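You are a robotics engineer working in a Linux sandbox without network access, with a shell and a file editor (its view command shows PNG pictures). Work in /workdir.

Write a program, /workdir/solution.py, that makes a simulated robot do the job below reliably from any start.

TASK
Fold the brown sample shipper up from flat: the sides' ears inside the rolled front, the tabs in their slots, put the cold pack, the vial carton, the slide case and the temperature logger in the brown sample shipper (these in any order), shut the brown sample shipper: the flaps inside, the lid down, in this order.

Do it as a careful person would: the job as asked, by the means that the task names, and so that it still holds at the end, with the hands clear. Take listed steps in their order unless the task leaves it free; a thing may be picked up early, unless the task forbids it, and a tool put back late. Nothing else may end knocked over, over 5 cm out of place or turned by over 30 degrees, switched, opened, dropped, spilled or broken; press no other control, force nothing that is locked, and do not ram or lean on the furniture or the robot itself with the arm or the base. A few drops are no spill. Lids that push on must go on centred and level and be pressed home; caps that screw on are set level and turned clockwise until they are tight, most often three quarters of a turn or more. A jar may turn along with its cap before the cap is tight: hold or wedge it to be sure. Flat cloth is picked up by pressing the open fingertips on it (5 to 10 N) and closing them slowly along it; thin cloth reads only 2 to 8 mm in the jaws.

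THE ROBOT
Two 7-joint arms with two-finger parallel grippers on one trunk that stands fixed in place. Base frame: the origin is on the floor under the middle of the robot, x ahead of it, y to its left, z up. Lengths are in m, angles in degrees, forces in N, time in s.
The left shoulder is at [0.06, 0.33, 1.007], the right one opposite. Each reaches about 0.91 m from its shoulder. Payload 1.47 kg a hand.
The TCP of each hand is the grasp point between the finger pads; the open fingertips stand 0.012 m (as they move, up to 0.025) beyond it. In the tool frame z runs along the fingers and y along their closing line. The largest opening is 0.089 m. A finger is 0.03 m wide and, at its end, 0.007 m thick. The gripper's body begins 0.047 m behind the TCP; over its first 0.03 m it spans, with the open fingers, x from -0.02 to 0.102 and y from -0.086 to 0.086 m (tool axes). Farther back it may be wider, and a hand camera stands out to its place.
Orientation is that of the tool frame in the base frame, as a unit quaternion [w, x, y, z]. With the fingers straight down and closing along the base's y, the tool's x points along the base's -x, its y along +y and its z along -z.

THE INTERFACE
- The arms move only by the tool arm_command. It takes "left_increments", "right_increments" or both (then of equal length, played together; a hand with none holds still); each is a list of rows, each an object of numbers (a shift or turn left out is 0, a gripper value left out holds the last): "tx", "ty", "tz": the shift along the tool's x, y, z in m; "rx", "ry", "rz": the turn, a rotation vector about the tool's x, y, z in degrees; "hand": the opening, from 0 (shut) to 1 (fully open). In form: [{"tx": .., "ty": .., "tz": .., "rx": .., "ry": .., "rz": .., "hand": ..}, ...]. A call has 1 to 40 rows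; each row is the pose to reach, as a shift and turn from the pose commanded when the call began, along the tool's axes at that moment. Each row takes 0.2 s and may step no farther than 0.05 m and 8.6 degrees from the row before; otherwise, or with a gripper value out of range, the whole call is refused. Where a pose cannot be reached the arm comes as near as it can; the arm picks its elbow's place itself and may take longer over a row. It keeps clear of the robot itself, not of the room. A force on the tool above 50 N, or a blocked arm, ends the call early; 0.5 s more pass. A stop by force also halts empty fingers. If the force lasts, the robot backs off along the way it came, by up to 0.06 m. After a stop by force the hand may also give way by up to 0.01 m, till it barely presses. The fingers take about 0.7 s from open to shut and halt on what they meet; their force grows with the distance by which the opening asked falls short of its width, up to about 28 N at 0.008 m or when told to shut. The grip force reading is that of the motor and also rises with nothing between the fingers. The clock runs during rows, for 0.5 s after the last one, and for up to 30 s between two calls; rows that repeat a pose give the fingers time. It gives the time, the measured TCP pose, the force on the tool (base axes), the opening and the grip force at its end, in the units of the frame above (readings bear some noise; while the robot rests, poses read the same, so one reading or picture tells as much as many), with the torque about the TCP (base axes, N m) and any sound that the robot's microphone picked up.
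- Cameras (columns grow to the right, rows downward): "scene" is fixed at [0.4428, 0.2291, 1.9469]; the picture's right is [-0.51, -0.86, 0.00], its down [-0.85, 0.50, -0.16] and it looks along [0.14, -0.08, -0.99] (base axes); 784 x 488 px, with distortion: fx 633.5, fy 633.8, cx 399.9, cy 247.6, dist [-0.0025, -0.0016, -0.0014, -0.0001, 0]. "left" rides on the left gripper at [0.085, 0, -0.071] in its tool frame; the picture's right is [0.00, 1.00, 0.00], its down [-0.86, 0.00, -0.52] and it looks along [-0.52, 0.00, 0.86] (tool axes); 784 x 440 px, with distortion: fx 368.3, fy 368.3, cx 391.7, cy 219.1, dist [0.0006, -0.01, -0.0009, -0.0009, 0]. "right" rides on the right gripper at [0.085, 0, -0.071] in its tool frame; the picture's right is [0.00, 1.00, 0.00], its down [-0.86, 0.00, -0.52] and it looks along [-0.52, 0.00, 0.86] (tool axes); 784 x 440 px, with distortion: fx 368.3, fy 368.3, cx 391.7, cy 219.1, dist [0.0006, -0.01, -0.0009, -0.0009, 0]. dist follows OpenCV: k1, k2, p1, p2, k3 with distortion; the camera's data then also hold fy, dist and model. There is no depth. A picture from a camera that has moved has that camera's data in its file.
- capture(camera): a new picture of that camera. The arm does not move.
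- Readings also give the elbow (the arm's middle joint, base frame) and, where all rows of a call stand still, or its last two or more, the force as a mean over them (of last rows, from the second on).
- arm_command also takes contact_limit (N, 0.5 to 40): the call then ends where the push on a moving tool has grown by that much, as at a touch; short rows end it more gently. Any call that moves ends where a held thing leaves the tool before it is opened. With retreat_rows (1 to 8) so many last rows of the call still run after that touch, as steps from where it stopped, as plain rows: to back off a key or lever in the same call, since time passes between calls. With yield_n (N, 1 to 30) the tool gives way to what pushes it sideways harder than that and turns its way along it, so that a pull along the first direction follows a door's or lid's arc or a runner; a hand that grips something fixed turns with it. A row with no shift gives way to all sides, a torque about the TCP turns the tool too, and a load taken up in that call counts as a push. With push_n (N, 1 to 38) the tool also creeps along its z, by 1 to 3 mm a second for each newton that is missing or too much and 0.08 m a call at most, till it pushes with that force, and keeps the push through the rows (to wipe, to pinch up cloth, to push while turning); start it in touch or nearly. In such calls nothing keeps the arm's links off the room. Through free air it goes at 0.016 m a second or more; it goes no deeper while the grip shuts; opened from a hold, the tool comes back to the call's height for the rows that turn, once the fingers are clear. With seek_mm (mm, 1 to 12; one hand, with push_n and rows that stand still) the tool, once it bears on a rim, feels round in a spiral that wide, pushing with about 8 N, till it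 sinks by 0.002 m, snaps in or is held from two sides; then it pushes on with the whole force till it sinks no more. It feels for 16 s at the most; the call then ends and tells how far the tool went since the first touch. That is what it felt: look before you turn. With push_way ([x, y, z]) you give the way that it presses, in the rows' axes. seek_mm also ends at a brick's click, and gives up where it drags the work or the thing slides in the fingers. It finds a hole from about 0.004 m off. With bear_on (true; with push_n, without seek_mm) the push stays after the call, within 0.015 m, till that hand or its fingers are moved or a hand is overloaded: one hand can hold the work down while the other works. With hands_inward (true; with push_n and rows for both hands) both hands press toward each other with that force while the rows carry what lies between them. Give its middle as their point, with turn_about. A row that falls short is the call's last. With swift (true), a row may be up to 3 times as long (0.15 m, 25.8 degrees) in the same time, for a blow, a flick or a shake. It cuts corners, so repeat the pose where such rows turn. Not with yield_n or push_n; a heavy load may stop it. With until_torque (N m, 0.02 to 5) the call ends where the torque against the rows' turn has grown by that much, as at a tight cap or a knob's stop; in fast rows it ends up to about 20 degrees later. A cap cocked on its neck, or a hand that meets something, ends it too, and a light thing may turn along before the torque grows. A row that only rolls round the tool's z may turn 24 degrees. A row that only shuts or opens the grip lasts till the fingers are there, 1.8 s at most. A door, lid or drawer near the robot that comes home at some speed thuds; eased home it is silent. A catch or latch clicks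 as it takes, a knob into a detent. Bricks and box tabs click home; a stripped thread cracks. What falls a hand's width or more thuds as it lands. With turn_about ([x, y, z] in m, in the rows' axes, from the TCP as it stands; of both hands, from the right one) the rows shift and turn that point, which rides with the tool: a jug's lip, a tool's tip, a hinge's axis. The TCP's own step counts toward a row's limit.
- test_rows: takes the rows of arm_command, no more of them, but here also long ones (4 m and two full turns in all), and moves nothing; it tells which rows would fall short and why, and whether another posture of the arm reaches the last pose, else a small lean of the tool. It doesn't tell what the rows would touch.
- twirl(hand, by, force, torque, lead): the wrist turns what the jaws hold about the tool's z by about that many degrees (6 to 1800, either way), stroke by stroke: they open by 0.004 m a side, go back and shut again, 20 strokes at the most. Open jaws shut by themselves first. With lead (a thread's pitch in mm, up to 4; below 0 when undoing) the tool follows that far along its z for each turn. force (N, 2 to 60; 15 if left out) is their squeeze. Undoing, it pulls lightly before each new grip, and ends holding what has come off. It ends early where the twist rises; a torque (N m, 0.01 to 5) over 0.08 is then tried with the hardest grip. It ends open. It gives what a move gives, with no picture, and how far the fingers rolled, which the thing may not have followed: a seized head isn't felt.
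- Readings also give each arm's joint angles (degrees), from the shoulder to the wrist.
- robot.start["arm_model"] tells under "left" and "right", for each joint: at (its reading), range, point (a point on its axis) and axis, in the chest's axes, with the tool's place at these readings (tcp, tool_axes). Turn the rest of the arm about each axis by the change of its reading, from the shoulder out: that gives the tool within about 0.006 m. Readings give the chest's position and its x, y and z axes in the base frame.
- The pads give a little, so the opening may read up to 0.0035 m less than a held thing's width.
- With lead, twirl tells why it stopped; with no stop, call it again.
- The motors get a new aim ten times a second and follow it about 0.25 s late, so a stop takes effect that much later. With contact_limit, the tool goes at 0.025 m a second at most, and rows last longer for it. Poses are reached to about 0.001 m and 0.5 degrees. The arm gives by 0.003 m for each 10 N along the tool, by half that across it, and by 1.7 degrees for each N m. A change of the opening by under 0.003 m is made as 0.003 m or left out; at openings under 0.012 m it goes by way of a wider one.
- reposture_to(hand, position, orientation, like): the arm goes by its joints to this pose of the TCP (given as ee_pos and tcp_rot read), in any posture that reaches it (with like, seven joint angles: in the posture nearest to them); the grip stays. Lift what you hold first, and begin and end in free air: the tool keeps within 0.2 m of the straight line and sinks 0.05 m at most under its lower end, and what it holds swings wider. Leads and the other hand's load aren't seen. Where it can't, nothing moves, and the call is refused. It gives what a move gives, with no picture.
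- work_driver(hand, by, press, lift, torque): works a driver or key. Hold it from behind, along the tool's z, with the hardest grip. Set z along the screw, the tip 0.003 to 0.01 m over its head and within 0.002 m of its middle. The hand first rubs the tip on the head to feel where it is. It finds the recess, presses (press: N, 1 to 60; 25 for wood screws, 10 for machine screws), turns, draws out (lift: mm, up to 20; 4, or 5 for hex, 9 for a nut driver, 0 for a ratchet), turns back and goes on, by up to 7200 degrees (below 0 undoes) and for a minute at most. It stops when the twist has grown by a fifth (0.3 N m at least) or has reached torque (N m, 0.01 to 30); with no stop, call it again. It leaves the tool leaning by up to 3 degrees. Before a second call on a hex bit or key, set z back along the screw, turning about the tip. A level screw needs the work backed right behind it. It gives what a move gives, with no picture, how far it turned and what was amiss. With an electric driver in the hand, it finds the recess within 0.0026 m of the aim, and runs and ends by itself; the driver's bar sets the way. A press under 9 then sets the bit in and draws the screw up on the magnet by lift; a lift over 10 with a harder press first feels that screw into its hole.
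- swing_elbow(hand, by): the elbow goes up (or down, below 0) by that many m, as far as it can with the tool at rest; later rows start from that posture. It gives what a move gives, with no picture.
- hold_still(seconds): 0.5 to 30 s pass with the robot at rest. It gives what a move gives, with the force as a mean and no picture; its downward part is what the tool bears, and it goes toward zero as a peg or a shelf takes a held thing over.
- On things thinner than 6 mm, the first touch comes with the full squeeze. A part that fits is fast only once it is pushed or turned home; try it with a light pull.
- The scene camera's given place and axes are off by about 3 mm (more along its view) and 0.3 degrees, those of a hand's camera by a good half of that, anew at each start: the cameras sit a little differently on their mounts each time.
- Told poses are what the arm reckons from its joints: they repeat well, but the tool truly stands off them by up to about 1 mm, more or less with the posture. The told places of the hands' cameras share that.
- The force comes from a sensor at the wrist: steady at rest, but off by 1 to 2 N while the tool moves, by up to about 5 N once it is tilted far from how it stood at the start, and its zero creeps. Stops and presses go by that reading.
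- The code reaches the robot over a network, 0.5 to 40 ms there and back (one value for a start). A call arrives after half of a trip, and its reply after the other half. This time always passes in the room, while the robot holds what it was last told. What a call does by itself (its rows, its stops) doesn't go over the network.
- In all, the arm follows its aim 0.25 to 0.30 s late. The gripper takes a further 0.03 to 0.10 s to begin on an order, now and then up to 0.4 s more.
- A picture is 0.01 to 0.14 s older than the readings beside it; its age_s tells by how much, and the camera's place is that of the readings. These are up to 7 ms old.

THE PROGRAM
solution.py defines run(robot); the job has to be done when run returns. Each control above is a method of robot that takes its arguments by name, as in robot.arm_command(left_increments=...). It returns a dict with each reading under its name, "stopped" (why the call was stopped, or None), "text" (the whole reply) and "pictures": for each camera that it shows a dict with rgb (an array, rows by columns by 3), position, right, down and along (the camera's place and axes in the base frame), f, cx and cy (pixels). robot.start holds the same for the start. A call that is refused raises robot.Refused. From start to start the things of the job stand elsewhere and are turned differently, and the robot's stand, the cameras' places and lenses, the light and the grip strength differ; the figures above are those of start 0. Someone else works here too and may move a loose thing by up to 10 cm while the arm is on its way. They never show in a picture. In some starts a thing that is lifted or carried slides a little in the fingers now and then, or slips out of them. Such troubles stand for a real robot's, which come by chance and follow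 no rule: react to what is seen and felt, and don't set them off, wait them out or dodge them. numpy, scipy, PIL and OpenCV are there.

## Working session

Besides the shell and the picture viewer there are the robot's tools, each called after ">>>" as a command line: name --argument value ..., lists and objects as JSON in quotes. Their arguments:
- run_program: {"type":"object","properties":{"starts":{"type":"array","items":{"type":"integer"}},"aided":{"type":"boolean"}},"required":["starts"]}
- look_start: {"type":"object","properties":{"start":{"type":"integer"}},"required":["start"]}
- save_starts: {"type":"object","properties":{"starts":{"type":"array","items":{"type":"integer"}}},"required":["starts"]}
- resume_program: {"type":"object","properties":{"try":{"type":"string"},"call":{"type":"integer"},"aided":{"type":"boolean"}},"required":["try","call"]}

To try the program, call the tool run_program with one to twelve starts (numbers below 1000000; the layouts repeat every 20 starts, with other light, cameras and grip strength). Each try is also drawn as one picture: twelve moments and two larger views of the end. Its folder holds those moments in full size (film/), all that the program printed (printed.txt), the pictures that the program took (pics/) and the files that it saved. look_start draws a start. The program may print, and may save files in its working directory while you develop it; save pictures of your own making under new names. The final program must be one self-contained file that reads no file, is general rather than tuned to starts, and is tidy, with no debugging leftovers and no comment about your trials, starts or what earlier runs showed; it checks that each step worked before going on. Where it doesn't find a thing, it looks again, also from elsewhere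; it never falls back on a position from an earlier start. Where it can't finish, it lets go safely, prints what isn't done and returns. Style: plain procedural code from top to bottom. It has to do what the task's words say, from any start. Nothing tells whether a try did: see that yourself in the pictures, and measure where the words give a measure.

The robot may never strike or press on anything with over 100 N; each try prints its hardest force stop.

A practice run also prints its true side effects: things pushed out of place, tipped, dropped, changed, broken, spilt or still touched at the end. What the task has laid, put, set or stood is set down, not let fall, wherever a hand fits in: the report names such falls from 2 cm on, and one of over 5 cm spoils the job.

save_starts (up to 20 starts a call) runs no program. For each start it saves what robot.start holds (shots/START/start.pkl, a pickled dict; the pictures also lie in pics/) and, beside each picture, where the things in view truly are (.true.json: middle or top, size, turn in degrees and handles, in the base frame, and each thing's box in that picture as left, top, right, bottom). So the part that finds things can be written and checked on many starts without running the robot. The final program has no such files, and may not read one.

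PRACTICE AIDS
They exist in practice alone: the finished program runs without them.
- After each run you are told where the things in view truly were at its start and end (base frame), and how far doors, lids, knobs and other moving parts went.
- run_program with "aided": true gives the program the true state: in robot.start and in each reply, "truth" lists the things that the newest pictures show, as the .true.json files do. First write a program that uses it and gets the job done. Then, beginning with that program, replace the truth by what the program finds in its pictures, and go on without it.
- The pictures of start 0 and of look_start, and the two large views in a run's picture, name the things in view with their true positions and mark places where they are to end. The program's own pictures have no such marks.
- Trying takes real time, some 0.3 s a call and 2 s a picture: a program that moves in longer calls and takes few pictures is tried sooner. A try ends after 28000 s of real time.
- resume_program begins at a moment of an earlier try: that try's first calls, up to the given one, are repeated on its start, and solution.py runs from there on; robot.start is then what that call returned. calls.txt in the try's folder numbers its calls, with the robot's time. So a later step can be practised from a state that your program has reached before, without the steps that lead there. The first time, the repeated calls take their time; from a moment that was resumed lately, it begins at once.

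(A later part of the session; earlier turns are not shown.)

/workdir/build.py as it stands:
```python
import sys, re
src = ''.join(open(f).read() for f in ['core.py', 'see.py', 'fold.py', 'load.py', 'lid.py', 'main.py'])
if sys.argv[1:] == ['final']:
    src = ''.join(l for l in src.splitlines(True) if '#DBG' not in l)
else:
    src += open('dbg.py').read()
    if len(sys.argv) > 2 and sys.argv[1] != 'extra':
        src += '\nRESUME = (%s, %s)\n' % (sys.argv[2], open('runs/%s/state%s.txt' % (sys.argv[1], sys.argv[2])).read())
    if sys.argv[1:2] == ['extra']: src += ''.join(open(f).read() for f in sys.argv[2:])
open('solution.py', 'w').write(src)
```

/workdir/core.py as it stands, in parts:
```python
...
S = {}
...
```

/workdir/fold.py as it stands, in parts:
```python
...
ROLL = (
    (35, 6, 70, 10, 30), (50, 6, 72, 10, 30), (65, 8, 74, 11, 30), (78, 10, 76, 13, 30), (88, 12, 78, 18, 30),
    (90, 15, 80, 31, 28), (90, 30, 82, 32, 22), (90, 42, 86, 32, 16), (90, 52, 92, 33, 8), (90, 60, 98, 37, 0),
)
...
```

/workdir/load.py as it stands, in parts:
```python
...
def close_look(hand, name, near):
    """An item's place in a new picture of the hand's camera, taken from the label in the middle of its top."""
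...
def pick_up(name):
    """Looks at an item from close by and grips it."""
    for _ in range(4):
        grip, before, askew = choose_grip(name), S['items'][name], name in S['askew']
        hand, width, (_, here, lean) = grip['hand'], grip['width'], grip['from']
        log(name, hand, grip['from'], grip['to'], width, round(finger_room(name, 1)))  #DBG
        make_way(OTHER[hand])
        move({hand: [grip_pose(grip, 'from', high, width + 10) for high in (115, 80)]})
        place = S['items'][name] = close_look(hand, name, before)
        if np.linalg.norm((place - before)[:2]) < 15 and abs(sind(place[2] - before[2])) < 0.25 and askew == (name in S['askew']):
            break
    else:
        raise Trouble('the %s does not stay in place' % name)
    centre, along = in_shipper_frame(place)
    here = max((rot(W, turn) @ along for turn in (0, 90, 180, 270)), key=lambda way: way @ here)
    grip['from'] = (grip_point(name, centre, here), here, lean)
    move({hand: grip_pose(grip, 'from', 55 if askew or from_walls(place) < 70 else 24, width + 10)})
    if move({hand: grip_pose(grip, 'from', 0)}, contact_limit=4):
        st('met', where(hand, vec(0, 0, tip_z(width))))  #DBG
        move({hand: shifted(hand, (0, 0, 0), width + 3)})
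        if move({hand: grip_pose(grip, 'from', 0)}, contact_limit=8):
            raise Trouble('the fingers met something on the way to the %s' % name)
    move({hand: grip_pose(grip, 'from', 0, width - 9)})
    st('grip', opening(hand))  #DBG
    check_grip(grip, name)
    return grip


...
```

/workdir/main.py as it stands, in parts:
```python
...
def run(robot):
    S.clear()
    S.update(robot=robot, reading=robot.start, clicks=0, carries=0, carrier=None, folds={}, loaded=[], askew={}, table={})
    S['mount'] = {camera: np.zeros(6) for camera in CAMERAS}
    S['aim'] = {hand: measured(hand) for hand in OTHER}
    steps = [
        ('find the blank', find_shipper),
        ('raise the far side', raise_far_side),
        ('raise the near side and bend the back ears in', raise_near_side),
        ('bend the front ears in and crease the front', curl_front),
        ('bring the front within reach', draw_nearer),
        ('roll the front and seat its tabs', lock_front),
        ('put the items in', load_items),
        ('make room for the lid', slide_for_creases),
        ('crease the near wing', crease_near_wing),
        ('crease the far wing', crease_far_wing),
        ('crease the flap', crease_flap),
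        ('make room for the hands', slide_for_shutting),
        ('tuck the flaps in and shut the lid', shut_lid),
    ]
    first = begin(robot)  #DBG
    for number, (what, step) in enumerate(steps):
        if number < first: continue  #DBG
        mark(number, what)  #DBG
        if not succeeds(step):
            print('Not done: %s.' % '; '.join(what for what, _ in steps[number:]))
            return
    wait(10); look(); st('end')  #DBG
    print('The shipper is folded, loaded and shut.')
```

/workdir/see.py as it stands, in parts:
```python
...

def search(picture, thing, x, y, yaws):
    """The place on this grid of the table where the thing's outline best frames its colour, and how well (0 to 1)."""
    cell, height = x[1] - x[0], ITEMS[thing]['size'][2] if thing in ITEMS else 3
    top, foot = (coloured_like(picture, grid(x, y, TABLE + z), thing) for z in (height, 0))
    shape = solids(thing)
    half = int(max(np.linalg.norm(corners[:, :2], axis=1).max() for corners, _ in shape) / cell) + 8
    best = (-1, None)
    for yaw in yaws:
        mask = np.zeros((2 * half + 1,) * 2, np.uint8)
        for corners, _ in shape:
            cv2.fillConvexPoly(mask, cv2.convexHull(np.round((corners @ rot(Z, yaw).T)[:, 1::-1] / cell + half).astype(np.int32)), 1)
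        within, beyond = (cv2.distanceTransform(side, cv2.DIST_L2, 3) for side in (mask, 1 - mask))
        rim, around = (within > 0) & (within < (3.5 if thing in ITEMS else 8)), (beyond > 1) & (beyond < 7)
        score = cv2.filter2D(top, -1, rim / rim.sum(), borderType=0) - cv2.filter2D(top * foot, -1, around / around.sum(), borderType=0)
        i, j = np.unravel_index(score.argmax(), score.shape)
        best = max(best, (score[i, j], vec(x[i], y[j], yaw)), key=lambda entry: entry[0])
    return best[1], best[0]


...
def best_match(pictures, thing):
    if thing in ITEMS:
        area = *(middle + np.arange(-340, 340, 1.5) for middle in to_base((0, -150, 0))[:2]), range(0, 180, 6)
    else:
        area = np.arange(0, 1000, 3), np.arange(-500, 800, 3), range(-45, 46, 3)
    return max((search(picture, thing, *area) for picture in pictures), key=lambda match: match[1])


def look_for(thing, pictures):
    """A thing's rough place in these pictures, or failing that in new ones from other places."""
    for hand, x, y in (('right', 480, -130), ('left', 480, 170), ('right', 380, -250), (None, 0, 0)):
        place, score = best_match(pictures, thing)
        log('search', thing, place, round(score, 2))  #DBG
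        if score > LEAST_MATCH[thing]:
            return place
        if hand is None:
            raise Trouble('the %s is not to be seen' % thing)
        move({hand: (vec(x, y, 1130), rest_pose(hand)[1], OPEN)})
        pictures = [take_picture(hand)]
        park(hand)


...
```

```bash
cd /workdir && python3 - <<'E'
s=open('see.py').read()
old='''def search(picture, thing, x, y, yaws):
    """The place on this grid of the table where the thing's outline best frames its colour, and how well (0 to 1)."""
'''
new='''def search(picture, thing, x, y, yaws, missed=()):
    """The place on this grid of the table where the thing's outline best frames its colour, and how well (0 to 1).

    Places where a closer look has missed the thing count for less."""
    trust = 0.5 ** sum(np.hypot(x[:, None] - place[0], y - place[1]) < 50 for place in missed)
'''
assert old in s
s=s.replace(old,new)
old="""        i, j = np.unravel_index(score.argmax(), score.shape)
"""
new="""        score *= trust
        i, j = np.unravel_index(score.argmax(), score.shape)
"""
assert old in s
s=s.replace(old,new)
old="search(picture, thing, *area) for"
assert old in s
s=s.replace(old,"search(picture, thing, *area, S['missed'].get(thing, ())) for")
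old="""        if hand is None:
            raise"""
assert old in s
s=s.replace(old,"""        if hand is None:
            S['missed'].pop(thing, None)
            raise""")
open('see.py','w').write(s)
s=open('load.py').read()
old="""        place = S['items'][name] = close_look(hand, name, before)
"""
new="""        S['missed'].setdefault(name, []).append(before)
        place = S['items'][name] = close_look(hand, name, before)
        del S['missed'][name]
"""
assert old in s
s=s.replace(old,new)
open('load.py','w').write(s)
s=open('main.py').read()
s=s.replace("askew={}, table={})","askew={}, missed={}, table={})")
open('main.py','w').write(s)
E
cat dbg.py | head -90; grep -n "===== 5" -A22 runs/064_start348/log.txt | cut -c1-230 | head -30
```

```text
import json, pickle, time
np.set_printoptions(precision=1, suppress=True, linewidth=200)
SHORT = {'left side':'LS','right side':'RS','left front ear':'LFe','right front ear':'RFe','left back ear':'LBe','right back ear':'RBe','front wall':'FW','wall top':'WT','inner wall':'IW','back wall':'BW','lid':'LID','left lid wing':'LW','right lid wing':'RW','lid flap':'FL'}
TR = {}
RESUME = None
def log(*a):
    with open('log.txt', 'a') as f: print(*a, file=f)
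def note(r):
    t = r.get('truth')
    if t:
        for th in (t['things'] if isinstance(t, dict) else t): TR[th['name']] = dict(th, t=S['reading']['t'])
def heard(r, ways, options):
    known = ('stops so far', 'stopped', 'text', 't', 'pictures', 'truth', 'chest position', 'chest axes')
    extra = {k: r[k] for k in r if k not in known and not k.startswith(('left_', 'right_')) and 'joints allow' not in k}
    if extra and not all(k.startswith('stopped in row') for k in extra): log('   EXTRA', r['t'], extra)
    if r['stopped'] and ('contact_limit' not in options or 'left the' in r['stopped']): log('   STOP', r['stopped'][:90])
    note(r)
    with open('log.jsonl', 'a') as f:
        f.write(json.dumps({k: r[k] for k in r if k.startswith(('left_', 'right_')) or k == 't'} | {'aim_' + h: [S['aim'][h][0].tolist(), S['aim'][h][1].tolist()] for h in OTHER}) + '\n')
def st(*tag):
    if 'turn' not in S: return
    now = S['reading']['t']
    a = {n[21:]: t for n, t in TR.items() if 'shipper' in n and 'now' in t}
    t = TR.get('brown sample shipper')
    d = (np.round(to_box(np.array(t['centre']) * 1000)), round(t['yaw'] - S['place'][2], 1), t['tilt']) if t else ()
    old = S.setdefault('shown', {})
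    new = {k: round(a[k]['now']) for k in SHORT if k in a and (abs(a[k]['now'] - old.get(k, 0)) > 1.5 or tag == ('end',))}
    old.update(new)
    short = lambda v: '(' + ' '.join('%.0f' % x for x in v) + ')'
    log('%5.1f' % now, *tag, 'L' + short(force('left')), 'R' + short(force('right')), ' '.join('%s=%d%s' % (SHORT[k], new[k], '' if a[k]['t'] >= now - 0.01 else '?') for k in new), *(('|', short(d[0][:2]), d[1], d[2] or '') if d and (np.abs(d[0][:2]).max() > 2.5 or abs(d[1]) > 1.2 or d[2]) else ()))
def seen(tag, support):
    t = TR.get('brown sample shipper')
    log('   %s' % tag, S['place'], 'err', (S['place'] - (t['centre'][0] * 1000, t['centre'][1] * 1000, t['yaw'])) if t else '', 'n', support, [len(e[1]) for e in S['edges']], 'stray', S['strays'], 'call', S['robot'].calls)
def seen_item(name, place, score, support):
    t = TR.get(name); d = ''
    if t: d = place - (t['centre'][0] * 1000, t['centre'][1] * 1000, t['yaw']); d[2] = (d[2] + 90) % 180 - 90; d = (d, t['centre'][2], t['tilt'])
    log('   item', name, in_shipper_frame(place)[0][:2], 'err', d, round(score, 2), support, 'call', S['robot'].calls)
class Counted:
    def __init__(self, robot): self.robot, self.calls, self.start, self.Refused = robot, 0, robot.start, robot.Refused
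    def __getattr__(self, name):
        def call(**k):
            self.calls += 1
            if self.calls > 1100: log('TOO LONG'); raise SystemExit
            r = getattr(self.robot, name)(**k)
            if name == 'capture': note(r)
            return r
        return call
def mark(number, what):
    log('=====', number, what, S['reading']['t'], 'call', S['robot'].calls)
    with open('state%d.txt' % number, 'w') as f: f.write(repr(pickle.dumps({k: S[k] for k in ('folds', 'loaded', 'table', 'mount', 'place', 'home') if k in S} | {'calls': S['robot'].calls})))
def begin(robot):
    S['robot'] = Counted(robot); note(robot.start)
    if not RESUME: return 0
    S.update(pickle.loads(RESUME[1])); S['robot'].calls = S.pop('calls'); set_place(S['place']); look()
    return RESUME[0]
def surveyed(name, middle, frame):
    t = TR.get(name)
    log('   survey', name, to_box(middle), 'up', np.round(S['turn'].T @ frame[:, 2] * np.sign(frame[2, 2]), 2).tolist(), 'tilt %.0f' % np.degrees(np.arccos(abs(frame[2, 2]))), 'true tilt', t['tilt'], 'err', middle - np.array(t['centre']) * 1000, S['costs'], 'call', S['robot'].calls)
90:===== 5 roll the front and seat its tabs 278.7 call 188
91-286.8 sq 50 89.30000000000001 L(-0 0 2) R(0 0 -0) 
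92-287.7 sq 47 81.5 L(-0 0 3) R(-0 0 0) LS=78 RS=75
93-293.3 sq 44 73.89999999999999 L(-0 -0 4) R(-0 0 -0) LS=83 RS=80
94-294.0 sq 41 68.0 L(0 0 4) R(0 0 0) LS=87 RS=85
95-295.3 sq 38 62.4 L(0 -0 4) R(0 0 0) LS=92 RS=89
96-296.6 sq 31 68.3 L(0 0 8) R(-0 0 0) RS=92
97-303.9 roll 35 6 70 40.300000000000004 0.3 L(0 0 7) R(1 -4 1) IW=78
98-305.0 roll 50 6 72 40.0 0.1 L(1 0 6) R(2 -3 -0) FW=57
99-306.2 roll 65 8 74 40.300000000000004 0.0 L(0 0 6) R(2 -3 0) FW=69
100-307.3 roll 78 10 76 40.300000000000004 0.0 L(1 0 6) R(2 -3 0) FW=78 WT=3 IW=82
101-308.5 roll 88 12 78 40.300000000000004 0.3 L(0 0 6) R(1 -3 0) IW=93
102-310.2 roll 90 15 80 42.3 7.7 L(0 1 5) R(2 -4 -1) LBe=105 RBe=103 FW=60 IW=110 | (0 12) -0.4 1
103-311.1 roll 90 30 82 41.7 8.5 L(1 -0 5) R(0 -3 2) FW=64 IW=113 | (0 12) -0.4 
104-312.6 roll 90 42 86 41.7 17.1 L(1 -0 5) R(-1 -3 5) IW=117 | (0 12) -0.4 
105-313.5 roll 90 52 92 43.1 27.6 L(1 -0 5) R(-1 -4 9)  | (0 12) -0.4 
106-314.5 roll 90 60 98 43.7 28.1 L(1 -0 5) R(-1 -8 21)  | (0 13) -0.4 
107-TROUBLE the inner wall jams [('left_ee_pos', [0.451, 0.1398, 0.904]), ('left_joint angles', [2.9, -2.5, 22.8, 130.7, 1.4, 51.2, 84.3]), ('right_ee_pos', [0.375, -0.0079, 0.8988]), ('right_joint angles', [-34.2, 6.5, 81.0, 127.
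108-314.5 end L(1 -0 5) R(-1 -8 21) LS=92 RS=92 LFe=93 RFe=91 LBe=106 RBe=104 FW=64 WT=4 IW=117 BW=0 LID=0? LW=0? RW=0? FL=0? | (0 13) -0.4 
109-   unwound right [39.7, -43.7, -22.7, 122.6, -15.5, 98.4, -144.4] None
110-   look [415.   77.9 -30.6] err [2.  0.9 0.4] n 110 [165, 155, 0] stray [0, 0, 0] call 217
111-340.8 sq 50 88.8 L(0 -0 0) R(0 0 0) LS=80 RS=78 LBe=92 RBe=91 FW=46? WT=1? IW=72?
112-341.7 sq 47 82.0 L(0 0 1) R(0 0 -0) RS=80
```

```bash
cd /workdir && for r in runs/060_start* runs/064_start* runs/058_start*; do echo $r $(grep -m1 -A30 "===== 5" $r/log.txt | grep -m1 "sq 31" | cut -c1-260); done | cut -c1-250 | head -30
```

```text
runs/060_start211 314.4 sq 31 66.5 L(-0 0 7) R(0 -0 1) RS=92
runs/060_start216
runs/060_start217 308.0 sq 31 67.6 L(-0 -0 8) R(-0 -0 -0) RS=92
runs/060_start220 350.9 sq 31 68.3 L(-0 0 9) R(0 0 0)
runs/060_start29 304.9 sq 31 67.3 L(-0 -0 7) R(-0 -0 -0) LS=92 RS=92
runs/060_start71 303.8 sq 31 68.4 L(-1 0 8) R(0 0 0) RS=92
runs/064_start216 321.2 sq 31 67.5 L(-0 0 8) R(-0 0 0) LS=92 RS=92
runs/064_start309 298.4 sq 31 67.6 L(-0 0 8) R(0 -0 -0) LS=92 RS=92
runs/064_start315 306.1 sq 31 67.2 L(-0 0 8) R(0 0 1) RS=92
runs/064_start323 313.3 sq 31 67.6 L(-0 1 8) R(-0 -0 -1) LS=92 RS=92
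runs/064_start337 303.3 sq 31 67.8 L(0 0 9) R(-0 -1 0) LS=92
runs/064_start346 312.1 sq 31 67.2 L(-1 1 8) R(0 -1 0) LS=92 RS=92
runs/064_start348 296.6 sq 31 68.3 L(0 0 8) R(-0 0 0) RS=92
runs/064_start350 323.1 sq 31 67.9 L(1 -0 9) R(-1 1 0)
runs/064_start352 307.0 sq 31 68.0 L(0 0 8) R(0 0 0) RS=92
runs/064_start357 314.9 sq 31 67.5 L(-0 0 9) R(1 -0 -0) LS=92 RS=92
runs/058_start100 338.4 sq 31 67.6 L(1 0 4) R(0 0 0) RS=92
runs/058_start103 302.2 sq 31 67.6 L(0 0 8) R(-0 -0 -0) RS=92
runs/058_start104 314.4 sq 31 67.8 L(1 0 7) R(0 0 -0) LS=92
runs/058_start105 308.3 sq 31 67.7 L(-1 0 7) R(0 -0 0) RS=92
runs/058_start106 301.1 sq 31 67.6 L(0 0 8) R(-0 0 -0) RS=92
runs/058_start120 334.5 sq 31 67.5 L(-1 0 7) R(0 -1 -0) RS=92
```

```bash
cd /workdir && for r in runs/060_start220 runs/060_start71 runs/064_start350 runs/064_start352 runs/064_start309 runs/058_start100 runs/058_start105; do echo $r; grep -m1 -A14 "===== 5" $r/log.txt | grep "roll [0-9]" | head -7 | sed 's/000000*[0-9]//g; s/999999*[0-9]//g' | cut -c7-120; done; for r in runs/060_start220 runs/064_start348 runs/064_start350 runs/064_start352 runs/058_start100; do echo $r; grep -m1 -B12 "===== 4" $r/log.txt | grep "max\|rest" | cut -c1-140; done
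```

```text
runs/060_start220
roll 35 6 70 39.9 0.0 L(-0 0 7) R(-0 -2 2) FW=46 IW=70
roll 50 6 72 39.9 0.1 L(-0 0 7) R(1 -1 0) FW=59
roll 65 8 74 39.9 0.1 L(-0 0 7) R(0 -1 0) FW=71
roll 78 10 76 39.9 0.0 L(-0 0 7) R(1 -1 1) FW=82 IW=72
roll 88 12 78 40.3 0.1 L(-0 0 7) R(1 -1 2) WT=4 IW=85
roll 90 15 80 42.9 7.9 L(0 1 6) R(0 -3 0) LBe=104 RBe=103 FW=63 WT=2 IW=108 | (1 11) 0.1 1
roll 90 30 82 41.6 8.1 L(-0 -0 6) R(1 -2 3) LBe=106 RBe=105 FW=65 IW=113 | (1 13) 0.1 
runs/060_start71
roll 35 6 70 40.0 0.0 L(-1 -0 6) R(1 0 -0) 
roll 50 6 72 40.0 0.0 L(-1 -0 7) R(-0 -0 -0) FW=57
roll 65 8 74 40.0 0.1 L(-1 0 6) R(0 -1 -0) FW=69
roll 78 10 76 40.0 0.1 L(-1 0 6) R(1 -1 0) FW=80 IW=71
roll 88 12 78 40.0 0.0 L(-1 -0 7) R(0 -1 1) FW=85 WT=5 IW=80
roll 90 15 80 39.3 0.7 L(-1 -0 6) R(1 -1 -0) IW=90
roll 90 30 82 39.3 1.3 L(-1 0 6) R(-0 -0 1) FW=87 WT=8 IW=101
runs/064_start350
roll 35 6 70 39.8 0.0 L(1 -0 7) R(-1 -0 0) 
roll 50 6 72 39.8 0.1 L(1 0 7) R(-0 -0 1) FW=58
roll 65 8 74 39.8 0.0 L(1 0 7) R(-2 -0 1) FW=70 IW=67
roll 78 10 76 39.8 0.1 L(1 0 7) R(-0 -1 1) FW=82 IW=70
roll 88 12 78 39.8 0.1 L(1 -0 6) R(-1 -1 1) FW=91 WT=4 IW=76
roll 90 15 80 39.8 0.1 L(1 0 7) R(-0 0 1) FW=88 IW=88
roll 90 30 82 39.8 0.1 L(1 -0 7) R(-1 0 2) WT=6 IW=102
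runs/064_start352
roll 35 6 70 39.5 0.0 L(0 0 7) R(-0 -2 2) IW=69
roll 50 6 72 39.5 0.1 L(1 0 7) R(0 -1 -0) FW=59 IW=72
roll 65 8 74 39.5 0.0 L(0 0 7) R(1 -1 1) FW=71
roll 78 10 76 39.5 0.1 L(1 0 7) R(0 -1 1) FW=83
roll 88 12 78 39.5 0.1 L(0 0 7) R(1 -1 1) FW=90 WT=4 IW=79
roll 90 15 80 40.0 0.3 L(0 0 7) R(-0 -1 2) IW=89
roll 90 30 82 37.5 4.7 L(0 1 7) R(0 -3 -0) IW=105
runs/064_start309
roll 35 6 70 39.6 0.1 L(0 0 7) R(-0 -2 2) RBe=90
roll 50 6 72 39.6 0.1 L(0 -0 7) R(-0 -2 1) FW=61
roll 65 8 74 39.6 0.1 L(0 0 7) R(-0 -2 1) FW=72
roll 78 10 76 39.6 0.0 L(0 -0 7) R(0 -3 1) FW=86 IW=69
roll 88 12 78 39.6 0.1 L(0 -0 7) R(-0 -2 1) FW=90 WT=4 IW=79
roll 90 15 80 40.0 0.4 L(-0 -0 7) R(0 -1 2) IW=90
roll 90 30 82 37.1 0.5 L(0 -0 7) R(0 -1 2) WT=6 IW=104
runs/058_start100
roll 35 6 70 39.6 0.0 L(1 -0 5) R(0 -1 1) 
roll 50 6 72 39.6 0.1 L(1 0 5) R(1 -0 0) FW=58
roll 65 8 74 39.6 0.1 L(1 0 5) R(1 -0 1) FW=72
roll 78 10 76 39.6 0.1 L(1 0 5) R(0 -1 1) FW=84 IW=71
roll 88 12 78 40.0 0.2 L(1 -0 5) R(0 -0 2) FW=89 WT=3 IW=80
roll 90 15 80 40.5 1.5 L(1 0 5) R(0 -1 1) FW=86 IW=91
roll 90 30 82 37.5 0.9 L(1 -0 4) R(1 -0 1) FW=88 WT=6 IW=104
runs/058_start105
roll 35 6 70 40.3 0.0 L(0 0 6) R(-1 -2 2) IW=72
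roll 50 6 72 40.3 0.0 L(0 0 6) R(-1 -1 1) FW=58
roll 65 8 74 40.3 0.0 L(0 0 6) R(-0 -1 1) FW=70
roll 78 10 76 40.3 0.2 L(0 0 6) R(-0 -2 2) FW=80 WT=3 IW=75
roll 88 12 78 40.3 0.0 L(0 0 6) R(-0 -1 2) FW=83 IW=85
roll 90 15 80 39.6 0.9 L(0 0 6) R(-1 -1 2) FW=90 IW=87
roll 90 30 82 37.1 2.2 L(0 0 6) R(-0 -3 2) WT=5 IW=102
runs/060_start220
290.2 max [ 7.9 43.8] L(-1 3 27) R(-1 -2 0) FW=86 | (2 -0) 1.3 
295.1 rest L(-1 3 27) R(-0 0 1) FW=46 | (2 -0) 1.3 
runs/064_start348
259.6 max [ 7.9 44.1] L(1 2 24) R(1 -2 0) FW=84
264.2 rest L(1 2 24) R(0 0 -0) FW=45
runs/064_start350
285.3 max [ 8.3 44.5] L(4 3 24) R(-1 -2 0) FW=85
290.0 rest L(3 4 24) R(-1 0 -1) FW=46
runs/064_start352
268.6 max [ 8.1 45. ] L(2 1 23) R(-0 -2 1) FW=84
273.2 rest L(1 2 24) R(0 0 0) FW=45
runs/058_start100
282.7 max [ 8.1 44. ] L(0 3 24) R(1 -2 0) FW=85 | (3 1) 0.5 
288.1 rest L(0 3 24) R(1 0 -0) FW=46 | (3 1) 0.5 
```

```bash
cd /workdir && python3 - <<'E'
s=open('fold.py').read()
old="""    (35, 6, 70, 10, 30), (50, 6, 72, 10, 30), (65, 8, 74, 11, 30), (78, 10, 76, 13, 30), (88, 12, 78, 18, 30),
    (90, 15, 80, 31, 28),"""
new="""    (35, 6, 70, 10, 30), (50, 6, 72, 10, 30), (65, 8, 74, 11, 30), (78, 10, 76, 13, 30), (88, 12, 78, 18, 30), (90, 13, 79, 23, 30),
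    (90, 15, 80, 31, 28),"""
assert old in s
open('fold.py','w').write(s.replace(old,new))
E
cat > x5.py <<'E'

def load_items(): raise SystemExit
E
python3 build.py 064_start348 5 && cat x5.py >> solution.py && grep "===== 5" runs/060_start220/log.txt; ls runs | tail -3
```

```text
===== 5 roll the front and seat its tabs 332.5 call 212
064_start350
064_start352
064_start357
```

>>> resume_program --try "064_start348" --call 188 --aided true

```text
start 348: the program ran to its end; ended at 361 s after 58 calls; force stops 0; side effects: none; picture: runs/065_start348/film.png
truly, at the start (base frame, m): brown sample shipper middle [0.405, 0.064, 0.851], turned -29.0 degrees; cold pack middle [0.331, -0.214, 0.858], turned -138.0 degrees; brown sample shipper inside top [0.406, 0.066, 0.853], turned -29.0 degrees; vial carton middle [0.414, -0.198, 0.861], turned -83.0 degrees; slide case middle [0.469, -0.238, 0.858], turned 87.0 degrees; temperature logger middle [0.551, -0.178, 0.858], turned 162.0 degrees; brown sample shipper left side middle [0.318, 0.112, 0.851], turned to 0.0 degrees (shut 90.0, open 0.0); brown sample shipper back wall middle [0.46, 0.164, 0.851], turned to -0.0 degrees (shut 90.0, open 0.0); brown sample shipper front wall middle [0.351, -0.036, 0.851], turned to -0.0 degrees (shut 90.0, open 0.0); brown sample shipper right side middle [0.492, 0.016, 0.851], turned to 0.0 degrees (shut 90.0, open 0.0); brown sample shipper left back ear middle [0.373, 0.211, 0.851], turned to 0.0 degrees (shut 90.0, open 0.0); brown sample shipper left front ear middle [0.262, 0.009, 0.851], turned to -0.0 degrees (shut 90.0, open 0.0); brown sample shipper wall top middle [0.338, -0.059, 0.851], turned to 0.0 degrees (shut 90.0, open 0.0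); brown sample shipper right back ear middle [0.547, 0.116, 0.851], turned to 0.0 degrees (shut 90.0, open 0.0); brown sample shipper inner wall middle [0.326, -0.081, 0.851], turned to 0.0 degrees (shut 90.0, open 0.0); brown sample shipper right front ear middle [0.436, -0.086, 0.851], turned to -0.0 degrees (shut 90.0, open 0.0)
truly, at the end (base frame, m): brown sample shipper middle [0.407, 0.069, 0.852], turned -30.0 degrees; cold pack middle [0.331, -0.214, 0.858], turned -138.0 degrees; brown sample shipper inside top [0.408, 0.07, 0.853], turned -30.0 degrees; vial carton middle [0.414, -0.198, 0.861], turned -83.0 degrees; slide case middle [0.469, -0.238, 0.858], turned 87.0 degrees; temperature logger middle [0.551, -0.178, 0.858], turned 162.0 degrees; brown sample shipper left lid wing middle [0.441, 0.31, 0.852], turned to 0.0 degrees (shut 90.0, open 0.0); brown sample shipper left back ear middle [0.406, 0.17, 0.874], turned to 91.5 degrees (shut 90.0, open 0.0); brown sample shipper left side middle [0.34, 0.106, 0.874], turned to 89.7 degrees (shut 90.0, open 0.0); brown sample shipper lid middle [0.517, 0.263, 0.851], turned to 0.1 degrees (shut 90.0, open 0.0); brown sample shipper back wall middle [0.463, 0.168, 0.852], turned to -0.1 degrees (shut 90.0, open 0.0); brown sample shipper lid flap middle [0.569, 0.354, 0.852], turned to 0.0 degrees (shut 90.0, open 0.0); hand pipette middle [0.64, -0.5, 0.985], turned -90.0 degrees; fresh pipette tip middle [0.622, 0.43, 0.912], turned -90.0 degrees; brown sample shipper right back ear middle [0.495, 0.12, 0.874], turned to 90.7 degrees (shut 90.0, open 0.0); thumb nut middle [0.351, -0.603, 0.876], turned -90.0 degrees
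truly, parts that move: brown sample shipper left side turns from 90 (shut) to 0 (open) degrees: 0 at the start, 0 to 139.6 on the way, 89.7 at the end; brown sample shipper back wall turns from 90 (shut) to 0 (open) degrees: -0 at the start, -0.9 to 0.4 on the way, -0.1 at the end; brown sample shipper front wall turns from 90 (shut) to 0 (open) degrees: -0 at the start, -0.1 to 90.8 on the way, 89.4 at the end; brown sample shipper right side turns from 90 (shut) to 0 (open) degrees: 0 at the start, 0 to 136.3 on the way, 89.7 at the end; brown sample shipper left back ear turns from 90 (shut) to 0 (open) degrees: 0 at the start, -10.8 to 161.9 on the way, 91.5 at the end; brown sample shipper left front ear turns from 90 (shut) to 0 (open) degrees: -0 at the start, -10.8 to 163 on the way, 89.6 at the end; brown sample shipper wall top turns from 90 (shut) to 0 (open) degrees: 0 at the start, 0 to 93.8 on the way, 92.1 at the end; brown sample shipper right back ear turns from 90 (shut) to 0 (open) degrees: 0 at the start, -3.8 to 160.3 on the way, 90.7 at the end
```

```bash
cd /workdir && grep "roll [0-9]\|TROUBLE\|light\|home\| g " runs/065_start348/log.txt | sed 's/000000*[0-9]//g; s/999999*[0-9]//g' | cut -c1-130 | head -24; python3 build.py 060_start220 5 && cat x5.py >> solution.py
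```

```text
299.6 roll 35 6 70 40.3 0.1 L(0 -0 7) R(1 -4 1) FW=45 WT=2 IW=75
300.7 roll 50 6 72 40.0 0.1 L(0 -0 6) R(3 -3 -0) FW=56 IW=77
301.9 roll 65 8 74 40.0 0.1 L(0 -0 6) R(1 -4 0) FW=68
303.0 roll 78 10 76 40.3 0.0 L(0 -0 7) R(2 -3 0) FW=79 IW=81
304.3 roll 88 12 78 40.3 0.0 L(-0 -0 6) R(2 -3 0) WT=4 IW=92
305.2 roll 90 13 79 30.8 1.5 L(0 -0 6) R(1 -5 0) FW=88
306.7 roll 90 15 80 40.0 0.7 L(0 -0 6) R(2 -4 0) 
308.2 roll 90 30 82 38.4 0.1 L(0 -0 6) R(1 -2 1) IW=105
309.1 roll 90 42 86 33.9 0.9 L(-0 -0 6) R(1 -3 2) FW=90 WT=6 IW=118
311.6 roll 90 52 92 28.8 2.3 L(0 0 8) R(-0 -3 2) LFe=91 RBe=93 WT=8 IW=130
313.9 roll 90 60 98 24.1 2.6 L(0 0 6) R(-1 -2 3) WT=10 IW=140
316.6 g 16.8 20.9 L(0 0 6) R(-1 -5 9) WT=32 IW=133
336.2 light [-64.7 -83.5  48.1] 12.3 2 L(-0 1 23) R(-0 0 -0)  | (-1 3) 0.6 
342.4 home [-64.4 -83.3  46.6] L(-0 1 38) R(0 0 0) WT=94 IW=87 | (-1 3) 0.6 
```

>>> resume_program --try "060_start220" --call 212 --aided true

```text
start 220: the program ran to its end; ended at 423 s after 55 calls; force stops 0; side effects: none; picture: runs/066_start220/film.png
truly, at the start (base frame, m): brown sample shipper middle [0.582, 0.273, 0.851], turned 0.0 degrees; cold pack middle [0.534, -0.124, 0.858], turned -85.0 degrees; brown sample shipper inside top [0.582, 0.274, 0.853], turned 0.0 degrees; vial carton middle [0.564, -0.013, 0.861], turned 33.0 degrees; slide case middle [0.628, -0.052, 0.858], turned -91.0 degrees; temperature logger middle [0.73, -0.018, 0.858], turned -74.0 degrees; brown sample shipper left front ear middle [0.483, 0.157, 0.851], turned to -0.0 degrees (shut 90.0, open 0.0); brown sample shipper left side middle [0.483, 0.273, 0.851], turned to 0.0 degrees (shut 90.0, open 0.0); brown sample shipper left back ear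 middle [0.484, 0.387, 0.851], turned to 0.0 degrees (shut 90.0, open 0.0); brown sample shipper front wall middle [0.582, 0.158, 0.851], turned to -0.0 degrees (shut 90.0, open 0.0); brown sample shipper wall top middle [0.582, 0.132, 0.851], turned to 0.0 degrees (shut 90.0, open 0.0); brown sample shipper inner wall middle [0.581, 0.107, 0.851], turned to 0.0 degrees (shut 90.0, open 0.0); brown sample shipper back wall middle [0.583, 0.387, 0.851], turned to -0.0 degrees (shut 90.0, open 0.0); brown sample shipper left lid wing middle [0.495, 0.5, 0.851], turned to 0.0 degrees (shut 90.0, open 0.0); thumb nut middle [0.501, -0.403, 0.876], turned -90.0 degrees; brown sample shipper right front ear middle [0.681, 0.155, 0.851], turned to -0.0 degrees (shut 90.0, open 0.0)
truly, at the end (base frame, m): brown sample shipper middle [0.562, 0.253, 0.852], turned 0.0 degrees; cold pack middle [0.534, -0.124, 0.858], turned -85.0 degrees; brown sample shipper inside top [0.562, 0.255, 0.853], turned 0.0 degrees; vial carton middle [0.564, -0.013, 0.861], turned 33.0 degrees; slide case middle [0.628, -0.052, 0.858], turned -91.0 degrees; temperature logger middle [0.73, -0.018, 0.858], turned -74.0 degrees; brown sample shipper left side middle [0.486, 0.254, 0.874], turned to 89.8 degrees (shut 90.0, open 0.0); thumb nut middle [0.501, -0.403, 0.876], turned -90.0 degrees; brown sample shipper left back ear middle [0.511, 0.341, 0.874], turned to 91.6 degrees (shut 90.0, open 0.0); purple vial middle [0.501, -0.445, 0.876], turned -90.0 degrees; brown sample shipper left lid wing middle [0.473, 0.48, 0.852], turned to 0.0 degrees (shut 90.0, open 0.0); red vial middle [0.543, -0.445, 0.876], turned -90.0 degrees; brown sample shipper back wall middle [0.563, 0.368, 0.852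], turned to -0.1 degrees (shut 90.0, open 0.0); thumb nut middle [0.585, -0.403, 0.876], turned -90.0 degrees; blue vial middle [0.543, -0.487, 0.876], turned -90.0 degrees; brown sample shipper wall top middle [0.562, 0.165, 0.896], turned to 93.2 degrees (shut 90.0, open 0.0)
truly, parts that move: brown sample shipper left front ear turns from 90 (shut) to 0 (open) degrees: -0 at the start, -12.3 to 165.6 on the way, 89.6 at the end; brown sample shipper left side turns from 90 (shut) to 0 (open) degrees: 0 at the start, 0 to 140.3 on the way, 89.8 at the end; brown sample shipper left back ear turns from 90 (shut) to 0 (open) degrees: 0 at the start, -12.2 to 161.7 on the way, 91.6 at the end; brown sample shipper front wall turns from 90 (shut) to 0 (open) degrees: -0 at the start, -0.2 to 90.8 on the way, 89.4 at the end; brown sample shipper wall top turns from 90 (shut) to 0 (open) degrees: 0 at the start, 0 to 94.7 on the way, 93.2 at the end; brown sample shipper inner wall turns from 90 (shut) to 0 (open) degrees: 0 at the start, 0 to 136.9 on the way, 85.9 at the end; brown sample shipper back wall turns from 90 (shut) to 0 (open) degrees: -0 at the start, -0.4 to 0.3 on the way, -0.1 at the end; brown sample shipper left lid wing turns from 90 (shut) to 0 (open) degrees: 0 at the start, 0 to 0 on the way, 0 at the end
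```

```bash
cd /workdir && grep "roll [0-9]\|TROUBLE\|light\|home\| g " runs/066_start220/log.txt | sed 's/000000*[0-9]//g; s/999999*[0-9]//g' | cut -c1-130 | head -24
```

```text
353.8 roll 35 6 70 39.9 0.1 L(-0 0 7) R(1 -1 1) FW=46 IW=68
355.0 roll 50 6 72 39.9 0.1 L(-0 0 7) R(1 -1 0) FW=58
356.2 roll 65 8 74 39.9 0.0 L(-0 0 7) R(1 -1 1) FW=70
357.4 roll 78 10 76 39.9 0.2 L(-0 0 7) R(1 -1 1) FW=80 WT=2 IW=73
358.5 roll 88 12 78 40.3 0.3 L(-0 0 7) R(0 -1 1) WT=4 IW=86
359.5 roll 90 13 79 30.7 0.9 L(-0 0 7) R(0 -2 1) FW=88 IW=84
360.5 roll 90 15 80 40.3 0.9 L(-0 0 7) R(-0 -2 2) IW=87
362.0 roll 90 30 82 38.0 0.7 L(-0 0 7) R(0 -0 2) IW=102
363.0 roll 90 42 86 32.7 2.2 L(0 0 7) R(-1 -2 3) WT=7 IW=114
364.1 roll 90 52 92 26.1 2.3 L(-0 0 7) R(-0 -2 4) FW=91 IW=129
365.3 roll 90 60 98 24.4 3.4 L(-0 0 7) R(-1 -1 8) WT=10 IW=133
368.0 g 18.5 21.1 L(0 1 7) R(0 -1 9) LFe=91 WT=22 IW=137
392.8 light [-64.9 -84.5  47.9] 11.6 2 L(0 3 23) R(0 -0 0)  | (-1 3) 1.0 1
398.2 home [-65.1 -83.8  46.3] L(1 3 37) R(1 -0 0) WT=95 IW=86 | (-1 2) 1.0 1
```

```bash
cd /workdir && python3 build.py && for f in core see fold load lid main; do cp $f.py bak/${f}_067.py; done
```

```text
(no output)
```

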